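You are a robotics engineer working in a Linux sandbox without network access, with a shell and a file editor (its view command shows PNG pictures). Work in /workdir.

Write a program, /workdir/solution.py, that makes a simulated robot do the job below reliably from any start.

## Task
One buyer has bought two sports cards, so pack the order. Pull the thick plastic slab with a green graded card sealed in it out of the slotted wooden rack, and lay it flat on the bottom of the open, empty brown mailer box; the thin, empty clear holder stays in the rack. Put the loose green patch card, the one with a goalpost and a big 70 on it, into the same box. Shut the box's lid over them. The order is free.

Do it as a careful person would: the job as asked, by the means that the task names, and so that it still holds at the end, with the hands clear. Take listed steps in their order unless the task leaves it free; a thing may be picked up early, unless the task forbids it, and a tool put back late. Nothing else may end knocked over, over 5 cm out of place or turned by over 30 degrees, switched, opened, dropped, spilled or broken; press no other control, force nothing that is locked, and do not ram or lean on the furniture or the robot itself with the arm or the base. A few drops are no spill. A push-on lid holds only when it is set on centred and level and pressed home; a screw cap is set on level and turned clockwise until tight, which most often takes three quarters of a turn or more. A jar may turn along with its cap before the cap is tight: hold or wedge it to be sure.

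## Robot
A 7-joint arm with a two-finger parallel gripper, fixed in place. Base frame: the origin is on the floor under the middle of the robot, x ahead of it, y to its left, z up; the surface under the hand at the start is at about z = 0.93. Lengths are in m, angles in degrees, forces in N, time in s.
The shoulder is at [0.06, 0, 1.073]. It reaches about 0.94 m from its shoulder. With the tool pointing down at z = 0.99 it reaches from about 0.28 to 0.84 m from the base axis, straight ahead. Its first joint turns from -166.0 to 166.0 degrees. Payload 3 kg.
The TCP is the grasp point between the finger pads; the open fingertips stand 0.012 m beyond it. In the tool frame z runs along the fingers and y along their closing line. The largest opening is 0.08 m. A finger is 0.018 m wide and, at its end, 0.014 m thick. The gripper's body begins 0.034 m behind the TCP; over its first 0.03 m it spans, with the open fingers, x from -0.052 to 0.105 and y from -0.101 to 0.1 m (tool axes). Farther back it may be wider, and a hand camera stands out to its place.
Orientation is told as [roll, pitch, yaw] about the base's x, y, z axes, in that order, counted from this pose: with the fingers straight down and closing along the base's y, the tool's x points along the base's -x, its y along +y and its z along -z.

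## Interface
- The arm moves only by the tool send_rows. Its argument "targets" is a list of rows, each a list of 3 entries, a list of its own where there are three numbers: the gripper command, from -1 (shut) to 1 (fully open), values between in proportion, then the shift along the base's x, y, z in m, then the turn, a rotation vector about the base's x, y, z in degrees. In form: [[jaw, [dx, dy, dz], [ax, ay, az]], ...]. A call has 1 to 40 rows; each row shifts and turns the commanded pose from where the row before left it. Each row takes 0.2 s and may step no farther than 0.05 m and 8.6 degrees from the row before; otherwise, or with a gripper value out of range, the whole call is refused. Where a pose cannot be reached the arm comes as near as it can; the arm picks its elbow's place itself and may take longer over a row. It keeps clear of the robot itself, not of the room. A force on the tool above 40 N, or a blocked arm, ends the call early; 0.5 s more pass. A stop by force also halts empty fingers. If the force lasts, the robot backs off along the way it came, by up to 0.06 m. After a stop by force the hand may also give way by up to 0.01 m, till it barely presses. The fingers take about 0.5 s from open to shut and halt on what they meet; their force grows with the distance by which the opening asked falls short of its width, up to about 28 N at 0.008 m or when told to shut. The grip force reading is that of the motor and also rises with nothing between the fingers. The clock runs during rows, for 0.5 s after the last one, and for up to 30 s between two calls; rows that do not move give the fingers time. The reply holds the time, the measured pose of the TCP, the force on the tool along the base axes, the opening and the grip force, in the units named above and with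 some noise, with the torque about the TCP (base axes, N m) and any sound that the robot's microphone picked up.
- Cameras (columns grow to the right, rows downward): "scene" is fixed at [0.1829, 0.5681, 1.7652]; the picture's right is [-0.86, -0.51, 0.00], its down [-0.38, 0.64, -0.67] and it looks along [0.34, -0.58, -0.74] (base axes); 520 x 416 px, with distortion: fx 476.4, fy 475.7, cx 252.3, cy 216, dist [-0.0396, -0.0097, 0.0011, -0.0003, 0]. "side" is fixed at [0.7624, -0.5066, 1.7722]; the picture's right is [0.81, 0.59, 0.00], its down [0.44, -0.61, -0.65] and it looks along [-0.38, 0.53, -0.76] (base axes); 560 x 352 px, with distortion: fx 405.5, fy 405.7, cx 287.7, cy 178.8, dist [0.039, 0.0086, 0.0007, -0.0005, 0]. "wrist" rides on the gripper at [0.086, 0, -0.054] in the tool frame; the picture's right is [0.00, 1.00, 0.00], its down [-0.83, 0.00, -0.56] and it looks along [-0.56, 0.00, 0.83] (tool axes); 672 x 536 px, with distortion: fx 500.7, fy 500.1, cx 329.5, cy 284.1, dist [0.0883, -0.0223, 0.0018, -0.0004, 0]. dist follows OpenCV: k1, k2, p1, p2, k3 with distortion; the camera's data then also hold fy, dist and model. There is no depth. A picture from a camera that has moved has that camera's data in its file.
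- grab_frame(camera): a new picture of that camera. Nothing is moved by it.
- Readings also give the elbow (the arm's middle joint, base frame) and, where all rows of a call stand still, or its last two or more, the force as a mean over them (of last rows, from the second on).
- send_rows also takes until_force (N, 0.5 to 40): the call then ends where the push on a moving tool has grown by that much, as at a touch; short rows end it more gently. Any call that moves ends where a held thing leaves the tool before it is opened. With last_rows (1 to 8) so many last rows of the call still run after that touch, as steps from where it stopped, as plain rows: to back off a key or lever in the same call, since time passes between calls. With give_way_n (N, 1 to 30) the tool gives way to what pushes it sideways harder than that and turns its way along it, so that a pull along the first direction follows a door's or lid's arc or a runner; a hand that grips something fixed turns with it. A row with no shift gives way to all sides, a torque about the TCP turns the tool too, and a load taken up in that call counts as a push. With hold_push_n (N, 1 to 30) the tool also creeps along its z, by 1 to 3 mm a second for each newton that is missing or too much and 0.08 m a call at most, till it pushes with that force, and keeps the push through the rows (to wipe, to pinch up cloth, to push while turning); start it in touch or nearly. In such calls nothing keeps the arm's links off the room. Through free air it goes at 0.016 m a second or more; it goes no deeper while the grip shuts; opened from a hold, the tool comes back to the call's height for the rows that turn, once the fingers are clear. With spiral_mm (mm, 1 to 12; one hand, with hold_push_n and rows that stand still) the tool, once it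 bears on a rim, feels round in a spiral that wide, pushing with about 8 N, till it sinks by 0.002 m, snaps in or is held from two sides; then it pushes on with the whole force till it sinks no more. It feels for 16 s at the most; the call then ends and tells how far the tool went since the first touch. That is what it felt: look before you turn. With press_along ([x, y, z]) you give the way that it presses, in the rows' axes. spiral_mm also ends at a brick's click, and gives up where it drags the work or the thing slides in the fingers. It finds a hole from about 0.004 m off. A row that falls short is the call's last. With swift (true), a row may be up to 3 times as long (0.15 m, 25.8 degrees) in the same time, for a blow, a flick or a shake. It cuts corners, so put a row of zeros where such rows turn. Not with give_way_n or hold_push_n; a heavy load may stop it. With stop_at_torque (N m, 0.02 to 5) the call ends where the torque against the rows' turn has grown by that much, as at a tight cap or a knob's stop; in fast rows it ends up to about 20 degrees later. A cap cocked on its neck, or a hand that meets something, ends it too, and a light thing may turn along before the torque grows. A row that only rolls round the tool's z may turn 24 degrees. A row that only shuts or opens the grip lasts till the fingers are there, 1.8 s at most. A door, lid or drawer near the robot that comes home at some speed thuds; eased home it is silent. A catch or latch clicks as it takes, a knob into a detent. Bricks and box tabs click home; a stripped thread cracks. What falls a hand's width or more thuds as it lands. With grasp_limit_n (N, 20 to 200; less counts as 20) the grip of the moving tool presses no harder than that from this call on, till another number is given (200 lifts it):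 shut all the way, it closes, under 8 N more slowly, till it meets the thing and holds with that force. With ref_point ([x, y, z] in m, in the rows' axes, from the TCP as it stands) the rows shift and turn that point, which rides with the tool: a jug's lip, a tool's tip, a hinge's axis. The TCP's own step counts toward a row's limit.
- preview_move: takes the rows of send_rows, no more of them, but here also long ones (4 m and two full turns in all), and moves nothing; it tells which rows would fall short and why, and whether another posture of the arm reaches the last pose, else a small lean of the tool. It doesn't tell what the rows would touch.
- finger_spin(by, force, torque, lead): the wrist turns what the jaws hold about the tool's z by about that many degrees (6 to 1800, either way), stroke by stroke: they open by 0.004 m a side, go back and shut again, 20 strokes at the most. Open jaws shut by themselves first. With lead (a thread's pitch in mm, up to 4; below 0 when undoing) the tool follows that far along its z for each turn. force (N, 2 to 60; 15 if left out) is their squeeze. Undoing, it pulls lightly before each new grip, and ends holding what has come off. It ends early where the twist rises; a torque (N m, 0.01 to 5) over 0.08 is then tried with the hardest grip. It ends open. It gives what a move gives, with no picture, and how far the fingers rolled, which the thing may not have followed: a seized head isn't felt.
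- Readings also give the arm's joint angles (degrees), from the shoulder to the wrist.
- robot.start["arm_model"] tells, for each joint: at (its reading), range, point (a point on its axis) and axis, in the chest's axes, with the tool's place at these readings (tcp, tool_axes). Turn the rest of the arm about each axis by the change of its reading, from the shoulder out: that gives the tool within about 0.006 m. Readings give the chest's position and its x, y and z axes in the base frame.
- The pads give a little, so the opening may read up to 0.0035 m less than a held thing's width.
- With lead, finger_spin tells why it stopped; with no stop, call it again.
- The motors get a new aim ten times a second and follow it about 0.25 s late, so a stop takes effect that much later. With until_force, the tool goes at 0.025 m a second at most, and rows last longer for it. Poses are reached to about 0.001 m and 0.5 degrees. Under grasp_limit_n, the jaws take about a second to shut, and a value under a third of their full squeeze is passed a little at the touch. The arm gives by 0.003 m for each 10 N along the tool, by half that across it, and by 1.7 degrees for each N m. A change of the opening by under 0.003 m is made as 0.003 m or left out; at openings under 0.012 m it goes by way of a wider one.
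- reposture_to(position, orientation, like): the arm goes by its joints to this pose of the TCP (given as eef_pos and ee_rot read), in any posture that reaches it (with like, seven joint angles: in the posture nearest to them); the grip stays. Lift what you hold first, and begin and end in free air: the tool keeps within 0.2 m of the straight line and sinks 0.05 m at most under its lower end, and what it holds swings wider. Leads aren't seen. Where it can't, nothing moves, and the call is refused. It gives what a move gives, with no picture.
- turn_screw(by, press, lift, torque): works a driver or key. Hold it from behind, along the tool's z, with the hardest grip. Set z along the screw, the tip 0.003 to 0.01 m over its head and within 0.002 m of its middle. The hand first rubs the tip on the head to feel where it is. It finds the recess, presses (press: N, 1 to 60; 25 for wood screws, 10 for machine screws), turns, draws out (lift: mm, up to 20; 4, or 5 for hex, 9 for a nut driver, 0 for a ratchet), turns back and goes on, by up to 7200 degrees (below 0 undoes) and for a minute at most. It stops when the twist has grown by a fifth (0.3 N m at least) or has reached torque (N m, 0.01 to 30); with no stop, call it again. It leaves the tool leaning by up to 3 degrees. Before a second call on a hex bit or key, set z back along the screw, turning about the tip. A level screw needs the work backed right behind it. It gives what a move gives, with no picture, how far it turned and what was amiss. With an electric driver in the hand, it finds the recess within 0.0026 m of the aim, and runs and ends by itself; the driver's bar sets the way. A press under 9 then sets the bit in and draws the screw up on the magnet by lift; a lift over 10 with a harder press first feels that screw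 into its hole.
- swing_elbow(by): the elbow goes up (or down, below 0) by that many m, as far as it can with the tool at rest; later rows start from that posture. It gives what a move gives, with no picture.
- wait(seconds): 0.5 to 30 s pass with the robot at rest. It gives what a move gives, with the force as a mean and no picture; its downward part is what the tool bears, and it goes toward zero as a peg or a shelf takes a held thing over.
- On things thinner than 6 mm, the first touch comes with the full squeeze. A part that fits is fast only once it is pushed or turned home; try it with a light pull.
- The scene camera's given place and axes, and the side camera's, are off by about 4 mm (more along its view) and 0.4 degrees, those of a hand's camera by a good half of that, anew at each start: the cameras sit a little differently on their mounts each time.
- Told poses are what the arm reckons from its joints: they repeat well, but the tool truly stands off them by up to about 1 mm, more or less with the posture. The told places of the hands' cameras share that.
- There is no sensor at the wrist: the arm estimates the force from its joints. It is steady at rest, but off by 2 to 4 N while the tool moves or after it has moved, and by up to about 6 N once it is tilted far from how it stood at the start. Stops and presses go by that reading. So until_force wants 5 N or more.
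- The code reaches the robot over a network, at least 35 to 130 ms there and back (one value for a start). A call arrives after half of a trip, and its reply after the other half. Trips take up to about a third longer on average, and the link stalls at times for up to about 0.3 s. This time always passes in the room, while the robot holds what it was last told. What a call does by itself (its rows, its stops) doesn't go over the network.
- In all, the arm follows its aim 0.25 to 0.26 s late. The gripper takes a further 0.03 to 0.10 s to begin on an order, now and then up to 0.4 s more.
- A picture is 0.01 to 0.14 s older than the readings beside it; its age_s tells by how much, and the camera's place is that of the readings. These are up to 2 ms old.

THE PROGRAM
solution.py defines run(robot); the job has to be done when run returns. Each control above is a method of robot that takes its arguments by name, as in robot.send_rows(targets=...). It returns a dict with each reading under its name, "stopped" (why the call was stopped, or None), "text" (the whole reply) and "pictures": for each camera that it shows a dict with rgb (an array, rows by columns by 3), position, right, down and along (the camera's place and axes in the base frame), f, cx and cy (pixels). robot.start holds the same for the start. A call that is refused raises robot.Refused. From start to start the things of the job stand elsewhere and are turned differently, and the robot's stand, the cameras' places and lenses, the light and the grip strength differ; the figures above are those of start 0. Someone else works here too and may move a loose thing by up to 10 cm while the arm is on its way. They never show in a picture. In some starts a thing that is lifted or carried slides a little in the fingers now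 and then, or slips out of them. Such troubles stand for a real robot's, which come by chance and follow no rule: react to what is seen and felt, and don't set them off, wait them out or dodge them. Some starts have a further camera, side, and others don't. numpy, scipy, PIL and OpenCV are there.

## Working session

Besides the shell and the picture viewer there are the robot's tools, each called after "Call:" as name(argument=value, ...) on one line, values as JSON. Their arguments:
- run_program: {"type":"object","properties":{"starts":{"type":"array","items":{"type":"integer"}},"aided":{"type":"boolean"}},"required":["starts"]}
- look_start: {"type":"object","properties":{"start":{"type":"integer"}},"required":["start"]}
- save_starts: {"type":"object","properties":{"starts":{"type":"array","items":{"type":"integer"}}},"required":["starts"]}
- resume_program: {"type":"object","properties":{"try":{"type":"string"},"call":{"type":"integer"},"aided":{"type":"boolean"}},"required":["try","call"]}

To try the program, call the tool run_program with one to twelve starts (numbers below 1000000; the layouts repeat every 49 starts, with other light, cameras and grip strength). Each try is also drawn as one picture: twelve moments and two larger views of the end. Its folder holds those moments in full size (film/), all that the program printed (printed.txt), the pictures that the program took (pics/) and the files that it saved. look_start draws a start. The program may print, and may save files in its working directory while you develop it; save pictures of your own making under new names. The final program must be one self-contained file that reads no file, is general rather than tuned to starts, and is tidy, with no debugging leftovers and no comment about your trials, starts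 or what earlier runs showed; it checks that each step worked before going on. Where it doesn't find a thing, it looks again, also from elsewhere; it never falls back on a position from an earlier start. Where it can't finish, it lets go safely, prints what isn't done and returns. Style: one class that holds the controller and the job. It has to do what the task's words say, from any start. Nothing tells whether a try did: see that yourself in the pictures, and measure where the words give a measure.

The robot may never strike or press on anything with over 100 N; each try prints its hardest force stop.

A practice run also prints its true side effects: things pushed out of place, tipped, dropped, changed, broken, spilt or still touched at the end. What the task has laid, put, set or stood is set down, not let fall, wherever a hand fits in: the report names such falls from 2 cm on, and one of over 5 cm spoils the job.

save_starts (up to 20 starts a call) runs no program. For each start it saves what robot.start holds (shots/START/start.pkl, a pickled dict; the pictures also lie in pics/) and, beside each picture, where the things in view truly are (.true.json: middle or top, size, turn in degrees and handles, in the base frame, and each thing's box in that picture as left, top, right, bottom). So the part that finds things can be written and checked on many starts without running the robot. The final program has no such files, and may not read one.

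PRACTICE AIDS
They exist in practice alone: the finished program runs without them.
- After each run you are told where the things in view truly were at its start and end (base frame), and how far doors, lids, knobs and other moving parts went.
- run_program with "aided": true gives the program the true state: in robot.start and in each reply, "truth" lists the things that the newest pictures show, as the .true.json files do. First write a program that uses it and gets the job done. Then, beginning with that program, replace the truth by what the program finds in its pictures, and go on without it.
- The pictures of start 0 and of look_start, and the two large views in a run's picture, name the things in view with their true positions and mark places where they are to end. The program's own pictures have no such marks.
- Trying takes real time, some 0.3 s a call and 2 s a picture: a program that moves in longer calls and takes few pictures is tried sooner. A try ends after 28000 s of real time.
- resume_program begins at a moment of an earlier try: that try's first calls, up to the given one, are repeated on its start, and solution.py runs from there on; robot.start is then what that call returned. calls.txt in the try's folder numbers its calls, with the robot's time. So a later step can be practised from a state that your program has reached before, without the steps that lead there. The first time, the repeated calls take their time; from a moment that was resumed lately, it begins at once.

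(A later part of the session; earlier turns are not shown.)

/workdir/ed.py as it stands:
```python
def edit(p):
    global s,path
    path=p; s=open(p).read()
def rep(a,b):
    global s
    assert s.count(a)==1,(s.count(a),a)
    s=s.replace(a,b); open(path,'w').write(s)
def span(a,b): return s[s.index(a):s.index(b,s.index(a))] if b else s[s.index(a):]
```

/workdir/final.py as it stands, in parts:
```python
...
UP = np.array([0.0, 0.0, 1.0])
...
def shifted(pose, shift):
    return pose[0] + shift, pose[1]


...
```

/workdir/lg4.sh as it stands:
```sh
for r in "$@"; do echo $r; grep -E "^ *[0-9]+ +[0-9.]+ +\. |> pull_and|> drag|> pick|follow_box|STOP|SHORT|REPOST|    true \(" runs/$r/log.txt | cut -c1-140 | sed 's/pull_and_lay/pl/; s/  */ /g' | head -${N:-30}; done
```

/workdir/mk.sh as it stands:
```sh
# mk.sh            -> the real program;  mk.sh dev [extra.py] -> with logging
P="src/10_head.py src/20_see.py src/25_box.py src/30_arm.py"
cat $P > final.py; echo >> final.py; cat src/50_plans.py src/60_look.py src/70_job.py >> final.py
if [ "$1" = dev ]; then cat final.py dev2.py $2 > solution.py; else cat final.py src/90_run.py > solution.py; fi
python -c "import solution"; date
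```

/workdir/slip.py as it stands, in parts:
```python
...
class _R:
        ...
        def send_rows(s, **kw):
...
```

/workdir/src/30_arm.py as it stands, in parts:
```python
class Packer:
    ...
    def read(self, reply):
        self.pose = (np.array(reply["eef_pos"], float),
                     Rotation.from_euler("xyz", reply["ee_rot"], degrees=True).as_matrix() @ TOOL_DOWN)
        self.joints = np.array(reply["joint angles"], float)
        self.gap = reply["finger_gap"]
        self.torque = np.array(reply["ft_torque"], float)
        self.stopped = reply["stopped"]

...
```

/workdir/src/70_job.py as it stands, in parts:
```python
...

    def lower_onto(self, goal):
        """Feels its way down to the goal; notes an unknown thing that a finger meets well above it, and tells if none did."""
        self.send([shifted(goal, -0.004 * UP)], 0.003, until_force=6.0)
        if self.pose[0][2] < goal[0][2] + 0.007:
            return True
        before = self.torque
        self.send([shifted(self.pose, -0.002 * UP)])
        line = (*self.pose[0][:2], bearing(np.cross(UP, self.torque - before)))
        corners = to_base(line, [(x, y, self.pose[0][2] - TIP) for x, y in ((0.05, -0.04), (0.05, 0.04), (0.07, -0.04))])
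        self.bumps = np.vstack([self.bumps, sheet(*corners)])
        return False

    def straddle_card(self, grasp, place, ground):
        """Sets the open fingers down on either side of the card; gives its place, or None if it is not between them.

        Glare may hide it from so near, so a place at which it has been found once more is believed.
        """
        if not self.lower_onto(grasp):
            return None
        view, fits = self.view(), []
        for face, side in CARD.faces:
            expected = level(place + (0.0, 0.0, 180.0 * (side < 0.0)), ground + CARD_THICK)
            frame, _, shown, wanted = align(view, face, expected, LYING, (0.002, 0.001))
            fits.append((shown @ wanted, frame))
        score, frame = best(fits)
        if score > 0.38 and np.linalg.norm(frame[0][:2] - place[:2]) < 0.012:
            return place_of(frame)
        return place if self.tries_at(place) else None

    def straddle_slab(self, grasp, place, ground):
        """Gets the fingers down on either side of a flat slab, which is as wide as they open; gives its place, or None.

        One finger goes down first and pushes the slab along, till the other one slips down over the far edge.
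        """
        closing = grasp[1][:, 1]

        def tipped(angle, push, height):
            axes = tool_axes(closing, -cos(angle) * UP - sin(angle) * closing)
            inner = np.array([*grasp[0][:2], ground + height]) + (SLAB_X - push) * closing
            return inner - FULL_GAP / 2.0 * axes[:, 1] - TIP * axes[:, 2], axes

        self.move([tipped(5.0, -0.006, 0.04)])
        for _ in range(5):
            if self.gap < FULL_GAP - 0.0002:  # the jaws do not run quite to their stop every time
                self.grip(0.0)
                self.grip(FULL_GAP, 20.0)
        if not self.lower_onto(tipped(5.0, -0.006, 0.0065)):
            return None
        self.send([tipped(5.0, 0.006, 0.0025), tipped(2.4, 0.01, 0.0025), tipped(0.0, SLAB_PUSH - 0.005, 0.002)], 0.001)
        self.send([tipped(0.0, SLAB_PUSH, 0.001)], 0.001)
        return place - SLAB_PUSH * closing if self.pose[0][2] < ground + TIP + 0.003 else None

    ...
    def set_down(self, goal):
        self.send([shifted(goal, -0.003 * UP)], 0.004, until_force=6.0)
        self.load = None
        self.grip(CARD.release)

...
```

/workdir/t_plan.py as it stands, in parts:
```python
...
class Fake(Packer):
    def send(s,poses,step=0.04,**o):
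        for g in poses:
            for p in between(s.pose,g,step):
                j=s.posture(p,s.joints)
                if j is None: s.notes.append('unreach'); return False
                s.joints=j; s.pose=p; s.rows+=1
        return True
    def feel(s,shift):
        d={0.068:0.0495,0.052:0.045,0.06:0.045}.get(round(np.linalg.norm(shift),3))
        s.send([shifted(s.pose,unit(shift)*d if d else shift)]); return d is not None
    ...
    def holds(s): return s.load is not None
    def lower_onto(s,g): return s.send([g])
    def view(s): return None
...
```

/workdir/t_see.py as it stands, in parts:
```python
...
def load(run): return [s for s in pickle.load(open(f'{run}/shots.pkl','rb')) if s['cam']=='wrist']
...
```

```bash
cd /workdir && python3 - <<'E'
exec(open('ed.py').read())
edit('src/70_job.py')
rep('''    def lower_onto(self, goal):
        """Feels its way down to the goal; notes an unknown thing that a finger meets well above it, and tells if none did."""
        self.send([shifted(goal, -0.004 * UP)], 0.003, until_force=6.0)
''','''    def lower_onto(self, goal, beyond):
        """Feels its way down to the goal or that far beyond; notes what a finger meets well above it, and tells if none did."""
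        self.feel(goal[0] - self.pose[0] - beyond * UP)
''')
rep('self.lower_onto(grasp)','self.lower_onto(grasp, 0.009)')
rep('self.lower_onto(tipped(5.0, -0.006, 0.0065))','self.lower_onto(tipped(5.0, -0.006, 0.0065), 0.004)')
rep('''self.send([shifted(goal, -0.003 * UP)], 0.004, until_force=6.0)''','''self.send([shifted(goal, -0.006 * UP)], 0.004, until_force=6.0)''')
E
git diff 2>/dev/null | head -0; sed -i 's/def lower_onto(s,g)/def lower_onto(s,g,b)/' t_plan.py; grep -n "lower_onto" dev2.py exp*.py | cut -c1-200; N=14 bash lg4.sh 093_start141
```

```text
dev2.py:76:TAGS = ('find_box', 'find', 'check_box', 'check_lid', 'pull_and_lay', 'lay', 'pick_and_place', 'lower_onto', 'straddle_card', 'straddle_slab', 'drag', 'raise_lid', 'shut_lid', 'let_go')
exp15.py:11:    P.move([tipped(5.0, -0.006, 0.04)]); P.lower_onto(tipped(5.0, -0.006, 0.0065))
093_start141
 15 50.1 true ([0.481, 0.4, 1.01], -90.0, 90) [-1.5 0.5 0. ]
 15 50.1 > pl (pinch open 0.03 foot [0. 0. 0.106] lean 1 ((-90.000 25.000 16.000 11.000 0.000) 0.000 -1))
 24 83.2 !STOP pl stopped in row 15: the held thing left the tool; the command z 1.092
 30 90.7 true ([0.677, 0.192, 0.954], -84.0, 16) [-1.6 -0.4 4.4]
 30 90.7 > pl (pinch open 0.04 foot [-0. -0. 0.121] lean 30 ((-90.000 25.000 16.000 11.000 0.000) 0.000 1))
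 41 113.7 follow_box () -> True cpu 3.4 gap 0.0056 z 1.1029
 52 141.0 true ([0.689, 0.226, 0.935], 9.0, 0) [-0.7 1. -0.4]
 54 150.3 true ([0.364, -0.168, 0.931], 5.0, 0) [-0.9 0.7 2. ]
 54 150.3 > pick_and_place (patch card <[0.3631, -0.1673, 0.943] y95 s0> [0.3631, -0.1673, 5.4374] 0.930)
 64 168.6 true ([0.381, -0.216, 0.931], 7.0, 0) [-0.4 0.9 2. ]
 64 168.6 > pick_and_place (patch card <[0.3806, -0.2151, 0.943] y97 s0> [0.3806, -0.2151, 6.9088] 0.930)
 71 184.2 !STOP pick_and_place stopped in row 5: the held thing left the tool; the commande z 0.992
 75 189.5 true ([0.411, -0.204, 0.931], 20.0, 0) [-1.7 0.8 2. ]
 75 189.5 > pick_and_place (patch card <[0.4093, -0.2032, 0.943] y110 s0> [0.4093, -0.2032, 20.2679] 0.930)
```

```bash
cd /workdir && bash mk.sh dev
```

```text
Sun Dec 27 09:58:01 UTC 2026
```

Call:
look_start(start=152)

```text
time: 0.0
eef_pos: [0.4096, 0.0779, 1.2856]
ee_rot: [0.0, 0.1, 0.0]
ft_force: [0.0, 0.0, 0.0]
ft_torque: [0.0, 0.0, 0.0]
finger_gap: 0.0802
gripper_force: 0.0
joint angles: [3.7, -33.9, 5.9, 119.3, 3.3, 94.5, 8.9]
elbow: [-0.048, 0.002, 1.3809]
chest position: [0.0, -0.0001, 1.0731]
chest axes: [[1.0, 0.0, 0.0], [0.0, 1.0, 0.0], [0.0, 0.0, 1.0]]
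pictures: runs/094_start152/pics/000_scene.png, runs/094_start152/pics/000_wrist.png, runs/094_start152/pics/000_side.png
```

```bash
cd /workdir && python3 - <<'E'
import cv2,numpy as np
ims=[cv2.imread('runs/094_start152/pics/000_%s.png'%c) for c in ('scene','wrist','side')]
ims=[cv2.resize(i,None,fx=520/i.shape[0],fy=520/i.shape[0]) for i in ims]
cv2.imwrite('p61.png',np.hstack(ims[:2])); print([i.shape for i in ims])
E
ls shots/5 shots/5/pics 2>/dev/null; python3 -c "
import json,glob
for f in glob.glob('shots/5/**/*scene*.true.json',recursive=True): 
    for t in json.load(open(f)) if isinstance(json.load(open(f)),list) else json.load(open(f)).get('things',[]): print(str(t)[:260])
"
```

```text
[(520, 650, 3), (520, 652, 3), (520, 827, 3)]
shots/5:
pics
start.pkl

shots/5/pics:
000_scene.json
000_scene.png
000_scene.true.json
000_side.json
000_side.png
000_side.true.json
000_wrist.json
000_wrist.png
000_wrist.true.json
{'name': 'graded card slab', 'centre': [0.53, 0.35, 1.01], 'size': [0.08, 0.136, 0.006], 'yaw': -90.0, 'tilt': 90, 'foot_top_z': [0.942, 1.078], 'box': [329, 288, 367, 323]}
{'name': 'second mailer box', 'top': [0.563, 0.507, 1.014], 'size': [0.11, 0.144], 'yaw': -112.0}
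{'name': 'patch card', 'centre': [0.404, -0.125, 0.931], 'size': [0.064, 0.089, 0.003], 'yaw': -20.0, 'tilt': 0, 'foot_top_z': [0.93, 0.933], 'box': [128, 321, 168, 347]}
{'name': 'second mailer box lid', 'centre': [0.42, 0.565, 0.992], 'handles': [[0.371, 0.585, 0.95]], 'moves': 'turns', 'axis': [0.38, 0.93, 0.0], 'pivot': [0.49, 0.537, 1.051], 'now': 96.3, 'shut_open': [0.0, 150.0], 'box': [368, 246, 433, 267]}
```

View /workdir/p61.png

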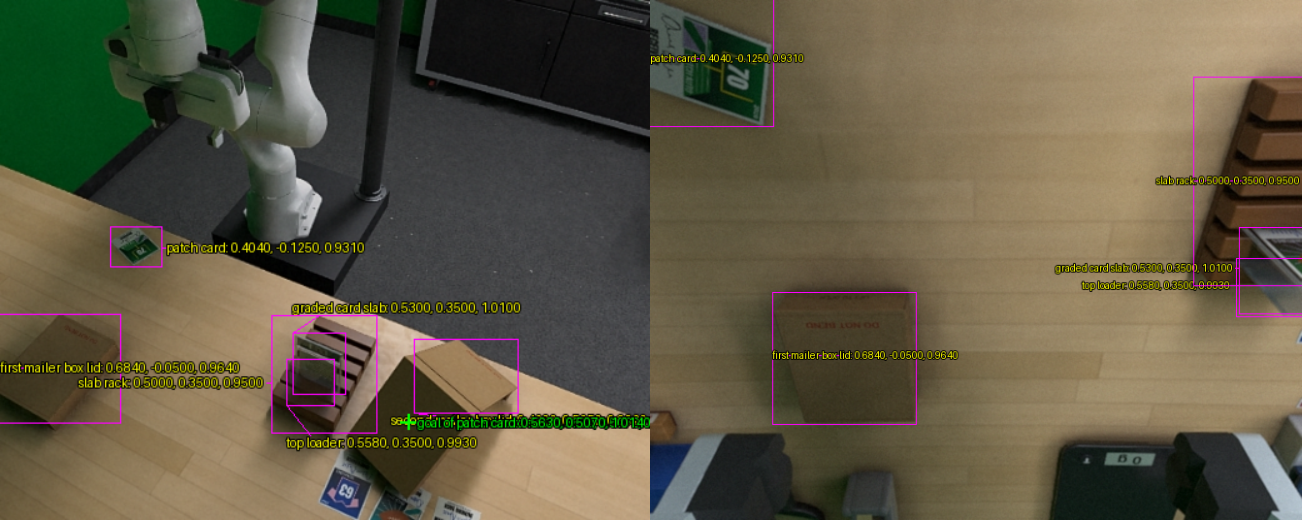

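Call:
run_program(starts=[142,143,144,145,146,147,148,149,150,151,152,153], aided=true)

```text
start 142: the program ran to its end; ended at 177 s after 56 calls; force stops 0; side effects: none; picture: runs/095_start142/film.png
truly, at the start (base frame, m): graded card slab middle [0.481, 0.4, 1.01], turned -90.0 degrees; second mailer box top [0.471, 0.095, 0.932], turned -2.0 degrees; patch card middle [0.524, -0.214, 0.931], turned 7.0 degrees; second mailer box lid middle [0.476, 0.256, 1.017], turned to 150.0 degrees (shut 0.0, open 150.0); mailer box middle [0.471, 0.095, 0.947], turned -2.0 degrees; top loader middle [0.508, 0.4, 0.993], turned -90.0 degrees; slab rack middle [0.45, 0.4, 0.95], turned -90.0 degrees; first mailer box lid middle [0.634, 0.0, 0.964], turned to -0.0 degrees (shut 0.0, open 150.0); packed mailer box middle [0.65, 0.0, 0.947], turned -90.0 degrees
truly, at the end (base frame, m): graded card slab middle [0.472, 0.099, 0.935], turned 178.0 degrees; second mailer box top [0.471, 0.089, 0.932], turned -2.0 degrees; patch card middle [0.471, 0.089, 0.94], turned 178.0 degrees; second mailer box lid middle [0.471, 0.074, 0.964], turned to -0.0 degrees (shut 0.0, open 150.0); mailer box middle [0.471, 0.089, 0.947], turned -2.0 degrees; first mailer box lid middle [0.634, 0.0, 0.964], turned to -0.0 degrees (shut 0.0, open 150.0); packed mailer box middle [0.65, 0.0, 0.947], turned -90.0 degrees; top loader middle [0.508, 0.4, 0.993], turned -90.0 degrees; slab rack middle [0.45, 0.4, 0.95], turned -90.0 degrees; right top table drawer middle [0.496, -0.145, 0.785], slid to 0.0 (shut 0.0, open 0.41)
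truly, parts that move: second mailer box lid turns from 0 (shut) to 150 (open) degrees: 150 at the start, -0 to 150 on the way, -0 at the end; first mailer box lid turns from 0 (shut) to 150 (open) degrees: -0 at the start, -0 to -0 on the way, -0 at the end; scan key slides from 0 (shut) to 2 (open) mm: -0 at the start, -0 to -0 on the way, -0 at the end; left top table drawer slides from 0 (shut) to 410 (open) mm: 0 at the start, 0 to 0 on the way, 0 at the end; kitchen scale tare button slides from 0 (shut) to 2 (open) mm: -0 at the start, -0 to -0 on the way, -0 at the end; scanner power key slides from 0 (shut) to 2 (open) mm: -0 at the start, -0 to -0 on the way, -0 at the end; right top table drawer slides from 0 (shut) to 410 (open) mm: 0 at the start, 0 to 0 on the way, 0 at the end; right middle table drawer slides from 0 (shut) to 410 (open) mm: 0 at the start, 0 to 0 on the way, 0 at the end

start 143: the program ran to its end; ended at 180 s after 57 calls; force stops 0; side effects: none; picture: runs/095_start143/film.png
truly, at the start (base frame, m): graded card slab middle [0.481, 0.35, 1.01], turned -90.0 degrees; second mailer box top [0.585, 0.182, 0.932], turned -167.0 degrees; patch card middle [0.47, -0.173, 0.931], turned 65.0 degrees; second mailer box lid middle [0.62, 0.025, 1.017], turned to 150.0 degrees (shut 0.0, open 150.0); first mailer box lid middle [0.634, -0.05, 0.964], turned to -0.0 degrees (shut 0.0, open 150.0); packed mailer box middle [0.65, -0.05, 0.947], turned -90.0 degrees; mailer box middle [0.585, 0.182, 0.947], turned -167.0 degrees
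truly, at the end (base frame, m): graded card slab middle [0.588, 0.178, 0.935], turned 13.0 degrees; second mailer box top [0.585, 0.186, 0.932], turned -167.0 degrees; patch card middle [0.584, 0.187, 0.94], turned 13.0 degrees; second mailer box lid middle [0.582, 0.202, 0.964], turned to -0.0 degrees (shut 0.0, open 150.0); top loader middle [0.507, 0.35, 0.993], turned -90.0 degrees; mailer box middle [0.585, 0.186, 0.947], turned -167.0 degrees; slab rack middle [0.449, 0.35, 0.95], turned -90.0 degrees; autograph card middle [0.595, 0.46, 0.93], turned -88.0 degrees; kitchen scale tare button middle [0.824, 0.225, 0.949], slid to -0.0 (shut 0.0, open 0.002); first mailer box lid middle [0.634, -0.05, 0.964], turned to -0.0 degrees (shut 0.0, open 150.0); packed mailer box middle [0.65, -0.05, 0.947], turned -90.0 degrees; autograph card middle [0.7, 0.5, 0.93], turned -93.0 degrees; scan key middle [0.773, 0.492, 0.972], slid to -0.0 (shut 0.0, open 0.002); patch card middle [0.597, 0.54, 0.931], turned -95.0 degrees; kitchen scale middle [0.91, 0.28, 0.939], turned -90.0 degrees
truly, parts that move: second mailer box lid turns from 0 (shut) to 150 (open) degrees: 150 at the start, -0 to 150 on the way, -0 at the end; first mailer box lid turns from 0 (shut) to 150 (open) degrees: -0 at the start, -0 to -0 on the way, -0 at the end; kitchen scale tare button slides from 0 (shut) to 2 (open) mm: -0 at the start, -0 to -0 on the way, -0 at the end; scan key slides from 0 (shut) to 2 (open) mm: -0 at the start, -0 to -0 on the way, -0 at the end; left top table drawer slides from 0 (shut) to 410 (open) mm: 0 at the start, 0 to 0 on the way, 0 at the end; right top table drawer slides from 0 (shut) to 410 (open) mm: 0 at the start, 0 to 0 on the way, 0 at the end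; right middle table drawer slides from 0 (shut) to 410 (open) mm: 0 at the start, 0 to 0 on the way, 0 at the end

start 144: the program ran to its end; ended at 228 s after 78 calls; force stops 0; side effects: none; picture: runs/095_start144/film.png
truly, at the start (base frame, m): graded card slab middle [0.581, 0.35, 1.01], turned -90.0 degrees; second mailer box top [0.793, 0.178, 0.932], turned 97.0 degrees; patch card middle [0.53, -0.073, 0.931], turned -4.0 degrees; second mailer box lid middle [0.633, 0.159, 1.017], turned to 150.0 degrees (shut 0.0, open 150.0); top loader middle [0.608, 0.35, 0.993], turned -90.0 degrees; slab rack middle [0.55, 0.35, 0.95], turned -90.0 degrees
truly, at the end (base frame, m): graded card slab middle [0.807, 0.187, 0.935], turned 97.0 degrees; second mailer box top [0.798, 0.179, 0.932], turned 97.0 degrees; patch card middle [0.799, 0.184, 0.94], turned -83.0 degrees; second mailer box lid middle [0.814, 0.181, 0.964], turned to -0.0 degrees (shut 0.0, open 150.0); mailer box middle [0.798, 0.179, 0.947], turned 97.0 degrees; kitchen scale tare button middle [0.924, 0.225, 0.949], slid to -0.0 (shut 0.0, open 0.002); top loader middle [0.608, 0.35, 0.993], turned -90.0 degrees; first mailer box lid middle [0.734, -0.05, 0.964], turned to -0.0 degrees (shut 0.0, open 150.0); packed mailer box middle [0.75, -0.05, 0.947], turned -90.0 degrees; slab rack middle [0.55, 0.35, 0.95], turned -90.0 degrees; kitchen scale middle [1.01, 0.28, 0.939], turned -90.0 degrees; autograph card middle [0.695, 0.46, 0.93], turned -88.0 degrees; scan key middle [0.873, 0.492, 0.972], slid to -0.0 (shut 0.0, open 0.002); autograph card middle [0.8, 0.5, 0.93], turned -93.0 degrees; tape dispenser middle [1.05, -0.06, 0.966], turned 0.0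 degrees; patch card middle [0.697, 0.54, 0.931], turned -95.0 degrees
truly, parts that move: second mailer box lid turns from 0 (shut) to 150 (open) degrees: 150 at the start, -0 to 150 on the way, -0 at the end; first mailer box lid turns from 0 (shut) to 150 (open) degrees: -0 at the start, -0 to -0 on the way, -0 at the end; kitchen scale tare button slides from 0 (shut) to 2 (open) mm: -0 at the start, -0 to -0 on the way, -0 at the end; scan key slides from 0 (shut) to 2 (open) mm: -0 at the start, -0 to -0 on the way, -0 at the end; left top table drawer slides from 0 (shut) to 410 (open) mm: 0 at the start, 0 to 0 on the way, 0 at the end; scanner power key slides from 0 (shut) to 2 (open) mm: -0 at the start, -0 to -0 on the way, -0 at the end; right top table drawer slides from 0 (shut) to 410 (open) mm: 0 at the start, 0 to 0 on the way, 0 at the end

start 145: the program ran to its end; ended at 156 s after 51 calls; force stops 0; side effects: none; picture: runs/095_start145/film.png
truly, at the start (base frame, m): graded card slab middle [0.581, 0.45, 1.01], turned -90.0 degrees; second mailer box top [0.716, 0.289, 0.932], turned 102.0 degrees; patch card middle [0.703, -0.105, 0.931], turned -128.0 degrees; second mailer box lid middle [0.558, 0.256, 1.017], turned to 150.0 degrees (shut 0.0, open 150.0); slab rack middle [0.55, 0.45, 0.95], turned -90.0 degrees; top loader middle [0.608, 0.45, 0.993], turned -90.0 degrees
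truly, at the end (base frame, m): graded card slab middle [0.729, 0.289, 0.935], turned 102.0 degrees; second mailer box top [0.72, 0.29, 0.932], turned 102.0 degrees; patch card middle [0.721, 0.289, 0.94], turned 102.0 degrees; second mailer box lid middle [0.735, 0.293, 0.964], turned to -0.0 degrees (shut 0.0, open 150.0); mailer box middle [0.72, 0.29, 0.947], turned 102.0 degrees; top loader middle [0.608, 0.45, 0.993], turned -90.0 degrees; kitchen scale tare button middle [0.924, 0.325, 0.949], slid to -0.0 (shut 0.0, open 0.002); first mailer box lid middle [0.734, 0.05, 0.964], turned to -0.0 degrees (shut 0.0, open 150.0); slab rack middle [0.55, 0.45, 0.95], turned -90.0 degrees; packed mailer box middle [0.75, 0.05, 0.947], turned -90.0 degrees; autograph card middle [0.695, 0.56, 0.93], turned -88.0 degrees; kitchen scale middle [1.01, 0.38, 0.939], turned -90.0 degrees; scan key middle [0.873, 0.592, 0.972], slid to -0.0 (shut 0.0, open 0.002); autograph card middle [0.8, 0.6, 0.93], turned -93.0 degrees; patch card middle [0.697, 0.64, 0.931], turned -95.0 degrees
truly, parts that move: second mailer box lid turns from 0 (shut) to 150 (open) degrees: 150 at the start, -0 to 150 on the way, -0 at the end; first mailer box lid turns from 0 (shut) to 150 (open) degrees: -0 at the start, -0 to -0 on the way, -0 at the end; kitchen scale tare button slides from 0 (shut) to 2 (open) mm: -0 at the start, -0 to -0 on the way, -0 at the end; scan key slides from 0 (shut) to 2 (open) mm: -0 at the start, -0 to -0 on the way, -0 at the end; right top table drawer slides from 0 (shut) to 410 (open) mm: 0 at the start, 0 to 0 on the way, 0 at the end

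start 146: the program ran to its end; ended at 244 s after 91 calls; force stops 0; side effects: none; picture: runs/095_start146/film.png
truly, at the start (base frame, m): graded card slab middle [0.0, 0.531, 1.01], turned 0.0 degrees; second mailer box top [0.424, 0.446, 0.932], turned 171.0 degrees; patch card middle [0.678, 0.411, 0.931], turned 3.0 degrees; second mailer box lid middle [0.398, 0.287, 1.017], turned to 150.0 degrees (shut 0.0, open 150.0); mailer box middle [0.424, 0.446, 0.947], turned 171.0 degrees
truly, at the end (base frame, m): graded card slab middle [0.408, 0.451, 0.935], turned -9.0 degrees; second mailer box top [0.423, 0.448, 0.932], turned 171.0 degrees; patch card middle [0.422, 0.45, 0.94], turned 171.0 degrees; second mailer box lid middle [0.426, 0.463, 0.964], turned to -0.0 degrees (shut 0.0, open 150.0); mailer box middle [0.423, 0.448, 0.947], turned 171.0 degrees; first mailer box lid middle [0.401, 0.686, 0.964], turned to -0.0 degrees (shut 0.0, open 150.0); packed mailer box middle [0.401, 0.702, 0.947], turned 0.0 degrees; thank-you note middle [0.71, 0.665, 0.93], turned 0.0 degrees
truly, parts that move: second mailer box lid turns from 0 (shut) to 150 (open) degrees: 150 at the start, -0 to 150 on the way, -0 at the end; first mailer box lid turns from 0 (shut) to 150 (open) degrees: -0 at the start, -0 to -0 on the way, -0 at the end; scan key slides from 0 (shut) to 2 (open) mm: -0 at the start, -0 to -0 on the way, -0 at the end; kitchen scale tare button slides from 0 (shut) to 2 (open) mm: -0 at the start, -0 to -0 on the way, -0 at the end; right top table drawer slides from 0 (shut) to 410 (open) mm: 0 at the start, 0 to 0 on the way, 0 at the end; right middle table drawer slides from 0 (shut) to 410 (open)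 mm: 0 at the start, 0 to 0 on the way, 0 at the end
 21  70.3 !STOP pull_and_lay stopped in row 11: the held thing left the tool; the command z 1.111
 55 150.2 !STOP pick_and_place stopped in row 8: the held thing left the tool; the commande z 0.993
 66 175.9 !STOP pick_and_place stopped in row 9: the held thing left the tool; the commande z 0.994

start 147: the program ran to its end; ended at 221 s after 85 calls; force stops 0; side effects: none; picture: runs/095_start147/film.png
truly, at the start (base frame, m): graded card slab middle [0.531, 0.35, 1.01], turned -90.0 degrees; second mailer box top [0.649, 0.127, 0.932], turned 7.0 degrees; patch card middle [0.48, -0.276, 0.931], turned -39.0 degrees; second mailer box lid middle [0.631, 0.287, 1.017], turned to 150.0 degrees (shut 0.0, open 150.0); mailer box middle [0.649, 0.127, 0.947], turned 7.0 degrees; first mailer box lid middle [0.684, -0.05, 0.964], turned to -0.0 degrees (shut 0.0, open 150.0); top loader middle [0.558, 0.35, 0.993], turned -90.0 degrees; packed mailer box middle [0.7, -0.05, 0.947], turned -90.0 degrees
truly, at the end (base frame, m): graded card slab middle [0.647, 0.132, 0.935], turned -173.0 degrees; second mailer box top [0.65, 0.123, 0.932], turned 7.0 degrees; patch card middle [0.651, 0.118, 0.94], turned 6.0 degrees; second mailer box lid middle [0.652, 0.108, 0.964], turned to -0.0 degrees (shut 0.0, open 150.0); mailer box middle [0.65, 0.123, 0.947], turned 7.0 degrees; first mailer box lid middle [0.684, -0.05, 0.964], turned to -0.0 degrees (shut 0.0, open 150.0); packed mailer box middle [0.7, -0.05, 0.947], turned -90.0 degrees; top loader middle [0.558, 0.35, 0.993], turned -90.0 degrees; kitchen scale tare button middle [0.874, 0.225, 0.949], slid to -0.0 (shut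 0.0, open 0.002); slab rack middle [0.5, 0.35, 0.95], turned -90.0 degrees; tape dispenser middle [1.0, -0.06, 0.966], turned 0.0 degrees; kitchen scale middle [0.96, 0.28, 0.939], turned -90.0 degrees
truly, parts that move: second mailer box lid turns from 0 (shut) to 150 (open) degrees: 150 at the start, -0 to 150 on the way, -0 at the end; first mailer box lid turns from 0 (shut) to 150 (open) degrees: -0 at the start, -0 to -0 on the way, -0 at the end; kitchen scale tare button slides from 0 (shut) to 2 (open) mm: -0 at the start, -0 to -0 on the way, -0 at the end; scan key slides from 0 (shut) to 2 (open) mm: -0 at the start, -0 to -0 on the way, -0 at the end; right top table drawer slides from 0 (shut) to 410 (open) mm: 0 at the start, 0 to 0 on the way, 0 at the end; right middle table drawer slides from 0 (shut) to 410 (open) mm: 0 at the start, 0 to 0 on the way, 0 at the end
 38 105.6 !STOP pick_and_place stopped in row 8: the held thing left the tool; the commande z 0.994
 59 152.6 !STOP pick_and_place stopped in row 24: the held thing left the tool; the command z 0.993

start 148: the program ran to its end; ended at 150 s after 51 calls; force stops 1, the hardest at 40 N; side effects: none; picture: runs/095_start148/film.png
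truly, at the start (base frame, m): graded card slab middle [0.531, 0.4, 1.01], turned -90.0 degrees; second mailer box top [0.753, 0.171, 0.932], turned 7.0 degrees; patch card middle [0.435, -0.002, 0.931], turned 106.0 degrees; second mailer box lid middle [0.734, 0.331, 1.017], turned to 150.0 degrees (shut 0.0, open 150.0); top loader middle [0.558, 0.4, 0.993], turned -90.0 degrees; slab rack middle [0.5, 0.4, 0.95], turned -90.0 degrees
truly, at the end (base frame, m): graded card slab middle [0.75, 0.175, 0.935], turned -174.0 degrees; second mailer box top [0.752, 0.166, 0.932], turned 6.0 degrees; patch card middle [0.751, 0.161, 0.94], turned 7.0 degrees; second mailer box lid middle [0.754, 0.15, 0.964], turned to -0.0 degrees (shut 0.0, open 150.0); mailer box middle [0.752, 0.166, 0.947], turned 6.0 degrees; first mailer box lid middle [0.684, 0.0, 0.964], turned to -0.0 degrees (shut 0.0, open 150.0); packed mailer box middle [0.7, 0.0, 0.947], turned -90.0 degrees; kitchen scale tare button middle [0.874, 0.275, 0.949], slid to -0.0 (shut 0.0, open 0.002); tape dispenser middle [1.0, -0.01, 0.966], turned 0.0 degrees; kitchen scale middle [0.96, 0.33, 0.939], turned -90.0 degrees; top loader middle [0.558, 0.4, 0.993], turned -90.0 degrees; magnifying glass middle [0.98, -0.13, 0.939], turned 0.0 degrees; slab rack middle [0.5, 0.4, 0.95], turned -90.0 degrees; rubber stamp middle [0.81, -0.265, 0.969], turned -90.0 degrees
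truly, parts that move: second mailer box lid turns from 0 (shut) to 150 (open) degrees: 150 at the start, -0 to 150 on the way, -0 at the end; kitchen scale tare button slides from 0 (shut) to 2 (open) mm: -0 at the start, -0 to -0 on the way, -0 at the end; first mailer box lid turns from 0 (shut) to 150 (open) degrees: -0 at the start, -0 to -0 on the way, -0 at the end; scan key slides from 0 (shut) to 2 (open) mm: -0 at the start, -0 to -0 on the way, -0 at the end; left top table drawer slides from 0 (shut) to 410 (open) mm: 0 at the start, 0 to 0 on the way, 0 at the end; scanner power key slides from 0 (shut) to 2 (open) mm: -0 at the start, -0 to -0 on the way, -0 at the end; right top table drawer slides from 0 (shut) to 410 (open) mm: 0 at the start, 0 to 0 on the way, 0 at the end; right middle table drawer slides from 0 (shut) to 410 (open) mm: 0 at the start, 0 to 0 on the way, 0 at the end
 38 110.4 !STOP pick_and_place stopped in row 1: the force on the tool passed its limit at  z 0.951

start 149: the program ran to its end; ended at 158 s after 55 calls; force stops 0; side effects: none; picture: runs/095_start149/film.png
truly, at the start (base frame, m): graded card slab middle [0.581, 0.4, 1.01], turned -90.0 degrees; second mailer box top [0.582, 0.178, 0.932], turned -103.0 degrees; patch card middle [0.518, -0.198, 0.931], turned -160.0 degrees; second mailer box lid middle [0.739, 0.143, 1.017], turned to 150.0 degrees (shut 0.0, open 150.0)
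truly, at the end (base frame, m): graded card slab middle [0.584, 0.176, 0.935], turned 78.0 degrees; second mailer box top [0.575, 0.18, 0.932], turned -102.0 degrees; patch card middle [0.575, 0.179, 0.94], turned -102.0 degrees; second mailer box lid middle [0.559, 0.183, 0.964], turned to -0.0 degrees (shut 0.0, open 150.0); mailer box middle [0.575, 0.18, 0.947], turned -102.0 degrees; top loader middle [0.608, 0.4, 0.993], turned -90.0 degrees; slab rack middle [0.55, 0.4, 0.95], turned -90.0 degrees; first mailer box lid middle [0.734, 0.0, 0.964], turned to -0.0 degrees (shut 0.0, open 150.0); packed mailer box middle [0.75, 0.0, 0.947], turned -90.0 degrees; autograph card middle [0.695, 0.51, 0.93], turned -88.0 degrees
truly, parts that move: second mailer box lid turns from 0 (shut) to 150 (open) degrees: 150 at the start, -0 to 150 on the way, -0 at the end; first mailer box lid turns from 0 (shut) to 150 (open) degrees: -0 at the start, -0 to -0 on the way, -0 at the end; kitchen scale tare button slides from 0 (shut) to 2 (open) mm: -0 at the start, -0 to -0 on the way, -0 at the end; scan key slides from 0 (shut) to 2 (open) mm: -0 at the start, -0 to -0 on the way, -0 at the end; scanner power key slides from 0 (shut) to 2 (open) mm: -0 at the start, -0 to -0 on the way, -0 at the end; right top table drawer slides from 0 (shut) to 410 (open) mm: 0 at the start, 0 to 0 on the way, 0 at the end; right middle table drawer slides from 0 (shut) to 410 (open) mm: 0 at the start, 0 to 0 on the way, 0 at the end

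start 150: the program ran to its end; ended at 209 s after 76 calls; force stops 0; side effects: none; picture: runs/095_start150/film.png
truly, at the start (base frame, m): graded card slab middle [0.531, 0.35, 1.01], turned -90.0 degrees; second mailer box top [0.524, 0.148, 0.932], turned 151.0 degrees; patch card middle [0.49, -0.116, 0.931], turned -103.0 degrees; second mailer box lid middle [0.446, 0.007, 1.017], turned to 150.0 degrees (shut 0.0, open 150.0); top loader middle [0.558, 0.35, 0.993], turned -90.0 degrees; slab rack middle [0.5, 0.35, 0.95], turned -90.0 degrees
truly, at the end (base frame, m): graded card slab middle [0.519, 0.141, 0.935], turned -29.0 degrees; second mailer box top [0.524, 0.15, 0.932], turned 151.0 degrees; patch card middle [0.536, 0.171, 0.94], turned 151.0 degrees; second mailer box lid middle [0.532, 0.163, 0.964], turned to -0.0 degrees (shut 0.0, open 150.0); top loader middle [0.558, 0.35, 0.993], turned -90.0 degrees; mailer box middle [0.524, 0.15, 0.947], turned 151.0 degrees; slab rack middle [0.5, 0.35, 0.95], turned -90.0 degrees; first mailer box lid middle [0.684, -0.05, 0.964], turned to -0.0 degrees (shut 0.0, open 150.0); packed mailer box middle [0.7, -0.05, 0.947], turned -90.0 degrees; autograph card middle [0.645, 0.46, 0.93], turned -88.0 degrees; kitchen scale tare button middle [0.874, 0.225, 0.949], slid to -0.0 (shut 0.0, open 0.002); patch card middle [0.647, 0.54, 0.931], turned -95.0 degrees; autograph card middle [0.75, 0.5, 0.93], turned -93.0 degrees
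truly, parts that move: second mailer box lid turns from 0 (shut) to 150 (open) degrees: 150 at the start, -0 to 150 on the way, -0 at the end; first mailer box lid turns from 0 (shut) to 150 (open) degrees: -0 at the start, -0 to -0 on the way, -0 at the end; scan key slides from 0 (shut) to 2 (open) mm: -0 at the start, -0 to -0 on the way, -0 at the end; kitchen scale tare button slides from 0 (shut) to 2 (open) mm: -0 at the start, -0 to -0 on the way, -0 at the end; right top table drawer slides from 0 (shut) to 410 (open) mm: 0 at the start, 0 to 0 on the way, 0 at the end

start 151: the program ran to its end; ended at 187 s after 65 calls; force stops 0; side effects: none; picture: runs/095_start151/film.png
truly, at the start (base frame, m): graded card slab middle [0.587, -0.092, 1.01], turned -135.0 degrees; second mailer box top [0.393, -0.173, 0.932], turned -12.0 degrees; patch card middle [0.238, -0.543, 0.931], turned 134.0 degrees; second mailer box lid middle [0.426, -0.015, 1.017], turned to 150.0 degrees (shut 0.0, open 150.0); top loader middle [0.607, -0.112, 0.993], turned -135.0 degrees; slab rack middle [0.566, -0.07, 0.95], turned -135.0 degrees
truly, at the end (base frame, m): graded card slab middle [0.389, -0.167, 0.935], turned 168.0 degrees; second mailer box top [0.39, -0.177, 0.932], turned -12.0 degrees; patch card middle [0.388, -0.175, 0.94], turned 168.0 degrees; second mailer box lid middle [0.387, -0.192, 0.964], turned to -0.0 degrees (shut 0.0, open 150.0); mailer box middle [0.39, -0.177, 0.947], turned -12.0 degrees; top loader middle [0.606, -0.111, 0.993], turned -135.0 degrees; slab rack middle [0.565, -0.07, 0.95], turned -135.0 degrees; first mailer box lid middle [0.413, -0.484, 0.964], turned to -0.0 degrees (shut 0.0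, open 150.0); packed mailer box middle [0.424, -0.495, 0.947], turned -135.0 degrees
truly, parts that move: second mailer box lid turns from 0 (shut) to 150 (open) degrees: 150 at the start, -0 to 150 on the way, -0 at the end; first mailer box lid turns from 0 (shut) to 150 (open) degrees: -0 at the start, -0 to -0 on the way, -0 at the end; scan key slides from 0 (shut) to 2 (open) mm: -0 at the start, -0 to -0 on the way, -0 at the end; kitchen scale tare button slides from 0 (shut) to 2 (open) mm: -0 at the start, -0 to -0 on the way, -0 at the end; scanner power key slides from 0 (shut) to 2 (open) mm: -0 at the start, -0 to -0 on the way, -0 at the end; right top table drawer slides from 0 (shut) to 410 (open) mm: 0 at the start, 0 to 0 on the way, 0 at the end

start 152: the program ran to its end; ended at 183 s after 100 calls; force stops 0; side effects: none; picture: runs/095_start152/film.png
truly, at the start (base frame, m): graded card slab middle [0.53, 0.35, 1.01], turned -90.0 degrees; second mailer box top [0.563, 0.507, 1.014], turned -112.0 degrees; patch card middle [0.404, -0.125, 0.931], turned -20.0 degrees; second mailer box lid middle [0.42, 0.565, 0.992], turned to 96.3 degrees (shut 0.0, open 150.0); top loader middle [0.558, 0.35, 0.993], turned -90.0 degrees; first mailer box lid middle [0.684, -0.05, 0.964], turned to -0.0 degrees (shut 0.0, open 150.0); slab rack middle [0.5, 0.35, 0.95], turned -90.0 degrees
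truly, at the end (base frame, m): graded card slab middle [0.53, 0.35, 1.01], turned -90.0 degrees; second mailer box top [0.563, 0.507, 1.014], turned -112.0 degrees; patch card middle [0.404, -0.125, 0.931], turned -20.0 degrees; second mailer box lid middle [0.42, 0.565, 0.992], turned to 96.3 degrees (shut 0.0, open 150.0); sponge middle [0.66, -0.55, 0.946]
truly, parts that move: second mailer box lid turns from 0 (shut) to 150 (open) degrees: 96.3 at the start, 96.3 to 96.3 on the way, 96.3 at the end; first mailer box lid turns from 0 (shut) to 150 (open) degrees: -0 at the start, -0 to -0 on the way, -0 at the end; scan key slides from 0 (shut) to 2 (open) mm: -0 at the start, -0 to -0 on the way, -0 at the end; kitchen scale tare button slides from 0 (shut) to 2 (open) mm: -0 at the start, -0 to -0 on the way, -0 at the end
Stopped, as the open box is not to be seen. Not done: slab into the box, patch card into the box, lid shut.

start 153: the program ran to its end; ended at 203 s after 59 calls; force stops 0; side effects: none; picture: runs/095_start153/film.png
truly, at the start (base frame, m): graded card slab middle [0.481, 0.4, 1.01], turned -90.0 degrees; second mailer box top [0.391, -0.064, 0.932], turned -30.0 degrees; patch card middle [0.628, -0.135, 0.931], turned -110.0 degrees; second mailer box lid middle [0.472, 0.075, 1.017], turned to 150.0 degrees (shut 0.0, open 150.0); mailer box middle [0.391, -0.064, 0.947], turned -30.0 degrees
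truly, at the end (base frame, m): graded card slab middle [0.393, -0.057, 0.935], turned 149.0 degrees; second mailer box top [0.389, -0.066, 0.932], turned -31.0 degrees; patch card middle [0.393, -0.068, 0.94], turned 149.0 degrees; second mailer box lid middle [0.381, -0.079, 0.964], turned to -0.0 degrees (shut 0.0, open 150.0); mailer box middle [0.389, -0.066, 0.947], turned -31.0 degrees; first mailer box lid middle [0.634, 0.0, 0.964], turned to -0.0 degrees (shut 0.0, open 150.0); packed mailer box middle [0.65, 0.0, 0.947], turned -90.0 degrees; thank-you note middle [0.615, -0.31, 0.93], turned -90.0 degrees; right top table drawer middle [0.496, -0.145, 0.785], slid to 0.0 (shut 0.0, open 0.41)
truly, parts that move: second mailer box lid turns from 0 (shut) to 150 (open) degrees: 150 at the start, -0 to 150 on the way, -0 at the end; first mailer box lid turns from 0 (shut) to 150 (open) degrees: -0 at the start, -0 to -0 on the way, -0 at the end; scan key slides from 0 (shut) to 2 (open) mm: -0 at the start, -0 to -0 on the way, -0 at the end; left top table drawer slides from 0 (shut) to 410 (open) mm: 0 at the start, 0 to 0 on the way, 0 at the end; kitchen scale tare button slides from 0 (shut) to 2 (open) mm: -0 at the start, -0 to -0 on the way, -0 at the end; scanner power key slides from 0 (shut) to 2 (open) mm: -0 at the start, -0 to -0 on the way, -0 at the end; right top table drawer slides from 0 (shut) to 410 (open) mm: 0 at the start, 0 to 0 on the way, 0 at the end; right middle table drawer slides from 0 (shut) to 410 (open) mm: 0 at the start, 0 to 0 on the way, 0 at the end
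```

```bash
cd /workdir && grep -B5 -A3 "passed its limit" runs/095_start148/log.txt | cut -c1-220; sed -n 35,40p runs/095_start148/calls.txt; grep -h "stop pick_and_place\|pick_and_place  -> None.*gap 0.07" runs/095_*/log.txt | cut -c1-160; sed -n 1,140p dev2.py | cut -c1-220
```

```text
 32  98.2   feel ([0.0007, -0.0007, -0.0496]) -> True cpu 0.0 gap 0.0796 z 0.9425
 32  98.2   lower_onto  -> True cpu 0.0 gap 0.0796 z 0.9425
 33  98.2   straddle_card  -> [0.4314, -0.0044, 106.1231] cpu 0.2 gap 0.0796 z 0.9425
 33  98.2   plan_placing (patch card <[0.4334, -0.0024, 0.9425] y16 s0> [0.4311, -0.0031, -74.3] 0.930) -> <[0.7523, 0.165, 0.9501] y-84 s0> cpu 0.2 gap 0.0796 z 0.9425
 37 109.5   stop pick_and_place stopped in row 12: the force on the tool changed by as much as was ask [-1.4  1.8  1.5]
 38 110.4 !STOP pick_and_place stopped in row 1: the force on the tool passed its limit at  z 0.951
 38 110.4   pick_and_place  -> None cpu 0.7 gap 0.0724 z 0.9511
 38 110.4 > let_go ()
 40 113.4   let_go  -> None cpu 0.0 gap 0.0796 z 1.0113
35 102.2 s send_rows
36 106.4 s send_rows
37 109.5 s send_rows
38 110.4 s send_rows
39 111.8 s send_rows
40 113.4 s send_rows
 44 142.4   stop pick_and_place stopped in row 13: the force on the tool changed by as much as was ask [-0.7 -0.4  3.3]
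 45 143.8   pick_and_place  -> None cpu 0.9 gap 0.0726 z 0.9510
 45 145.4   stop pick_and_place stopped in row 12: the force on the tool changed by as much as was ask [-0.7  0.   0.3]
 46 146.7   pick_and_place  -> None cpu 4.7 gap 0.0725 z 0.9512
 66 190.7   stop pick_and_place stopped in row 13: the force on the tool changed by as much as was ask [ 0.3  0.2 -0.3]
 67 192.1   pick_and_place  -> None cpu 1.3 gap 0.0726 z 0.9508
 39 119.1   stop pick_and_place stopped in row 13: the force on the tool changed by as much as was ask [-1.5  0.5  4.6]
 40 120.4   pick_and_place  -> None cpu 1.1 gap 0.0724 z 0.9504
 78 205.1   stop pick_and_place stopped in row 13: the force on the tool changed by as much as was ask [0.8 0.9 1.2]
 79 206.4   pick_and_place  -> None cpu 0.7 gap 0.0726 z 0.9513
 48 126.0   pick_and_place  -> None cpu 0.4 gap 0.0799 z 0.9456
 73 185.9   stop pick_and_place stopped in row 12: the force on the tool changed by as much as was ask [0.9 0.4 2.2]
 74 187.3   pick_and_place  -> None cpu 0.6 gap 0.0726 z 0.9518
 37 109.5   stop pick_and_place stopped in row 12: the force on the tool changed by as much as was ask [-1.4  1.8  1.5]
 38 110.4   pick_and_place  -> None cpu 0.7 gap 0.0724 z 0.9511
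 43 121.7   stop pick_and_place stopped in row 12: the force on the tool changed by as much as was ask [-1.5 -1.9  3. ]
 44 123.0   pick_and_place  -> None cpu 0.8 gap 0.0725 z 0.9505
 59 169.1   pick_and_place  -> None cpu 2.8 gap 0.0725 z 0.9548
 51 144.7   stop pick_and_place stopped in row 12: the force on the tool changed by as much as was ask [ 1.3 -0.6  2. ]
 52 146.1   pick_and_place  -> None cpu 0.9 gap 0.0727 z 0.9506
 47 166.9   stop pick_and_place stopped in row 12: the force on the tool changed by as much as was ask [ 0.4 -0.2  0.9]
 48 168.3   pick_and_place  -> None cpu 0.8 gap 0.0715 z 0.9536


import pickle as _pk, time as _time, functools as _ft
NAMES = {'graded card slab': 'slab', 'second mailer box': 'box', 'second mailer box lid': 'lid', 'patch card': 'card', 'slab rack': 'rack', 'top loader': 'holder', 'packed mailer box': 'twin'}
LOG = []; JOINTS = []


class Spy:
    """Wraps the robot: keeps the truth, saves pictures, writes a log."""
    def __init__(s, robot):
        s.r = robot; s.start = robot.start; s.Refused = robot.Refused; s.T = {}; s.n = 0; s.tag = 'start'; s.shots = []; s.last = robot.start
        s.take(robot.start)
    def take(s, rep):
        if 'eef_pos' in rep: s.last = rep; JOINTS.append(rep['joint angles'])
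        truth = rep.get('truth') or []
        cards = [t for t in truth if t['name'] == 'patch card']
        for t in truth:
            k = NAMES.get(t['name'])
            if k == 'slab' and not ('teal' in vars(s)): s.teal = to_base((*t['centre'][:2], t['yaw']), (-0.19, 0.116, 0))
        for t in truth:
            k = NAMES.get(t['name'])
            if k == 'card' and ('teal' in vars(s)) and np.linalg.norm(t['centre'][:2] - s.teal[:2]) < 0.012: continue
            if k: s.T[k] = t
        for cam, p in (rep.get('pictures') or {}).items():
            if cam == 'wrist': s.shots.append(dict(p, cam=cam, tag=s.tag, truth=dict(s.T), n=s.n, gap=s.last['finger_gap'], eef=s.last['eef_pos'], rot=s.last['ee_rot']))
        return rep
    def __getattr__(s, name):
        def call(**kw):
            s.n += 1
            if HOOK: kw = HOOK(s, name, kw)
            rep = s.take(getattr(s.r, name)(**kw))
            if name == 'send_rows' and rep['stopped'] and ('until_force' not in kw or 'held' in rep['stopped']) and 'grown' not in rep['stopped']:
                log('!STOP', s.tag, rep['stopped'][:60], 'z %.3f' % rep['eef_pos'][2], loud=True)
            elif name == 'send_rows' and rep['stopped']: log('  stop', s.tag, rep['stopped'][:70], np.round(rep['ft_force'], 1))
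            if name == 'reposture_to': log('!REPOSTURE', np.round(JOINTS[-2]), np.round(JOINTS[-1]), rep['stopped'])
            if name == 'send_rows' and s.tag in TRACE: log('  .', s.tag, 'gap %.3f' % rep['finger_gap'], np.round(rep['eef_pos'], 3), 's', s.T['slab']['centre'], s.T['slab']['yaw'], s.T['slab']['tilt'], 'b', s.T['box']['
            if name == 'send_rows' and 'short' in rep['text']: log('  SHORT', s.tag, [l for l in rep['text'].split('\n') if 'short' in l][0][:200], np.round(s.last['joint angles']))
            return rep
        return call


def log(*a, loud=False):
    line = '%3d %5.1f ' % (SPY.n, SPY.last['time']) + ' '.join(str(x) for x in a); LOG.append(line)
    if loud: print(line)


def brief(v):
    if hasattr(v, 'manner'): return 'pinch open %.2f foot %s lean %.0f %s' % (v.opening, np.round(v.foot, 3), np.degrees(np.arccos(-v.poses[1][1][2, 2])), brief(v.manner))
    if isinstance(v, SimpleNamespace): return getattr(v, 'name', 'view')
    if isinstance(v, tuple) and len(v) == 2 and getattr(v[1], 'shape', 0) == (3, 3):
        return '<%s y%.0f s%.0f>' % (np.round(v[0], 4).tolist(), bearing(v[1][:, 0]), np.degrees(np.arccos(np.clip(abs(v[1][2, 2]), 0, 1))))
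    if isinstance(v, deque): return 'views'
    if isinstance(v, (tuple, list)): return '(' + ' '.join(brief(x) for x in v[:5]) + ')'
    if isinstance(v, np.ndarray): return str(np.round(v, 4).tolist()) if v.size < 8 else 'array'
    if isinstance(v, float): return '%.3f' % v
    return str(v)[:30]


def traced(name, f, method):
    @_ft.wraps(f)
    def g(*a, **k):
        old = SPY.tag; t0 = _time.process_time()
        if name in TAGS: SPY.tag = name; log('>', name, brief(a[method:]))
        r = f(*a, **k); SPY.tag = old
        log(' ', name, '' if name in TAGS else brief(a[method:]), '->', brief(r), 'cpu %.1f' % (_time.process_time() - t0), 'gap %.4f z %.4f' % (SPY.last['finger_gap'], SPY.last['eef_pos'][2]))
        if name in ('find', 'find_box', 'check_box', 'check_lid', 'let_go') and SPY.T:
            P = a[0]; T = SPY.T
            if name == 'find': t = T.get('slab' if a[1] is SLAB else 'card'); log('    true', t and (t['centre'], t['yaw'], t['tilt']), t and np.round((r[0] - t['centre']) * 1000, 1))
            elif name == 'let_go': log('    true', {k: (T[k].get('centre') or T[k]['top'], T[k]['yaw'], T[k].get('tilt')) for k in ('slab', 'card', 'box', 'twin') if k in T})
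            elif 'box' in T and 'lid' in T: log('    box off', np.round(to_own((*T['box']['top'][:2], T['box']['yaw']), (*P.box[:2], 0))[:2] * 1000, 1), round(wrap(P.box[2] - T['box']['yaw']), 1), 'lid', P.lid, T['lid'][
        return r
    return g


HOOK = None; TRACE = ()
TAGS = ('find_box', 'find', 'check_box', 'check_lid', 'pull_and_lay', 'lay', 'pick_and_place', 'lower_onto', 'straddle_card', 'straddle_slab', 'drag', 'raise_lid', 'shut_lid', 'let_go')
for _n in TAGS + ('look_at', 'feel', 'plan_pinch', 'plan_pick', 'plan_placing', 'plan_push', 'plan_pull', 'plan_touch', 'plan_drag', 'is_packed', 'follow_box'):
    if hasattr(Packer, _n): setattr(Packer, _n, traced(_n, getattr(Packer, _n), 1))
for _n in ('spot_lid', 'spot', 'spot_shut_box'): globals()[_n] = traced(_n, globals()[_n], 1)


def run(robot):
    global SPY
    SPY = Spy(robot)
    try:
        MAIN(Packer(SPY))
    except Exception as e:
        import traceback
        print('CRASH', SPY.tag, traceback.format_exc()[-500:])
    log('joints', np.min(JOINTS, axis=0), np.max(JOINTS, axis=0))
    _pk.dump(SPY.shots, open('shots.pkl', 'wb')); open('log.txt', 'w').write('\n'.join(LOG) + '\n')


def MAIN(P): P.work()
```

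```bash
cd /workdir && grep -H "passed its limit" runs/0[6-9]*/log.txt | cut -c1-150; ls -d runs/0[6-9]*/log.txt | wc -l; grep -h "pick_and_place  -> None.*gap 0.07" runs/0[6-9]*/log.txt | wc -l; grep -B12 "pick_and_place  -> None cpu 0.4 gap 0.0799" runs/095_start146/log.txt | cut -c1-200
```

```text
runs/088_start4/log.txt: 17 109.7 !STOP drag stopped in row 12: the force on the tool passed its limit at z 0.965
runs/093_start134/log.txt: 36  93.4 !STOP pick_and_place stopped in row 1: the force on the tool passed its limit at  z 0.942
runs/093_start138/log.txt: 39 104.1 !STOP pick_and_place stopped in row 1: the force on the tool passed its limit at  z 0.942
runs/095_start148/log.txt: 38 110.4 !STOP pick_and_place stopped in row 1: the force on the tool passed its limit at  z 0.951
85
65
```

```bash
cd /workdir && cat > exp30.py <<'E'
def MAIN(P):
    r=P.robot
    print('start',r.start['eef_pos'],r.start['ft_force'],r.start['finger_gap'])
    for k in range(2):
        rep=r.send_rows(targets=[[2*0.072/0.08-1,[0,0,0],[0,0,0]]]*3,grasp_limit_n=200)
        print(rep['text'][:700])
E
bash mk.sh dev exp30.py
```

```text
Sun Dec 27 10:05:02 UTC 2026
```

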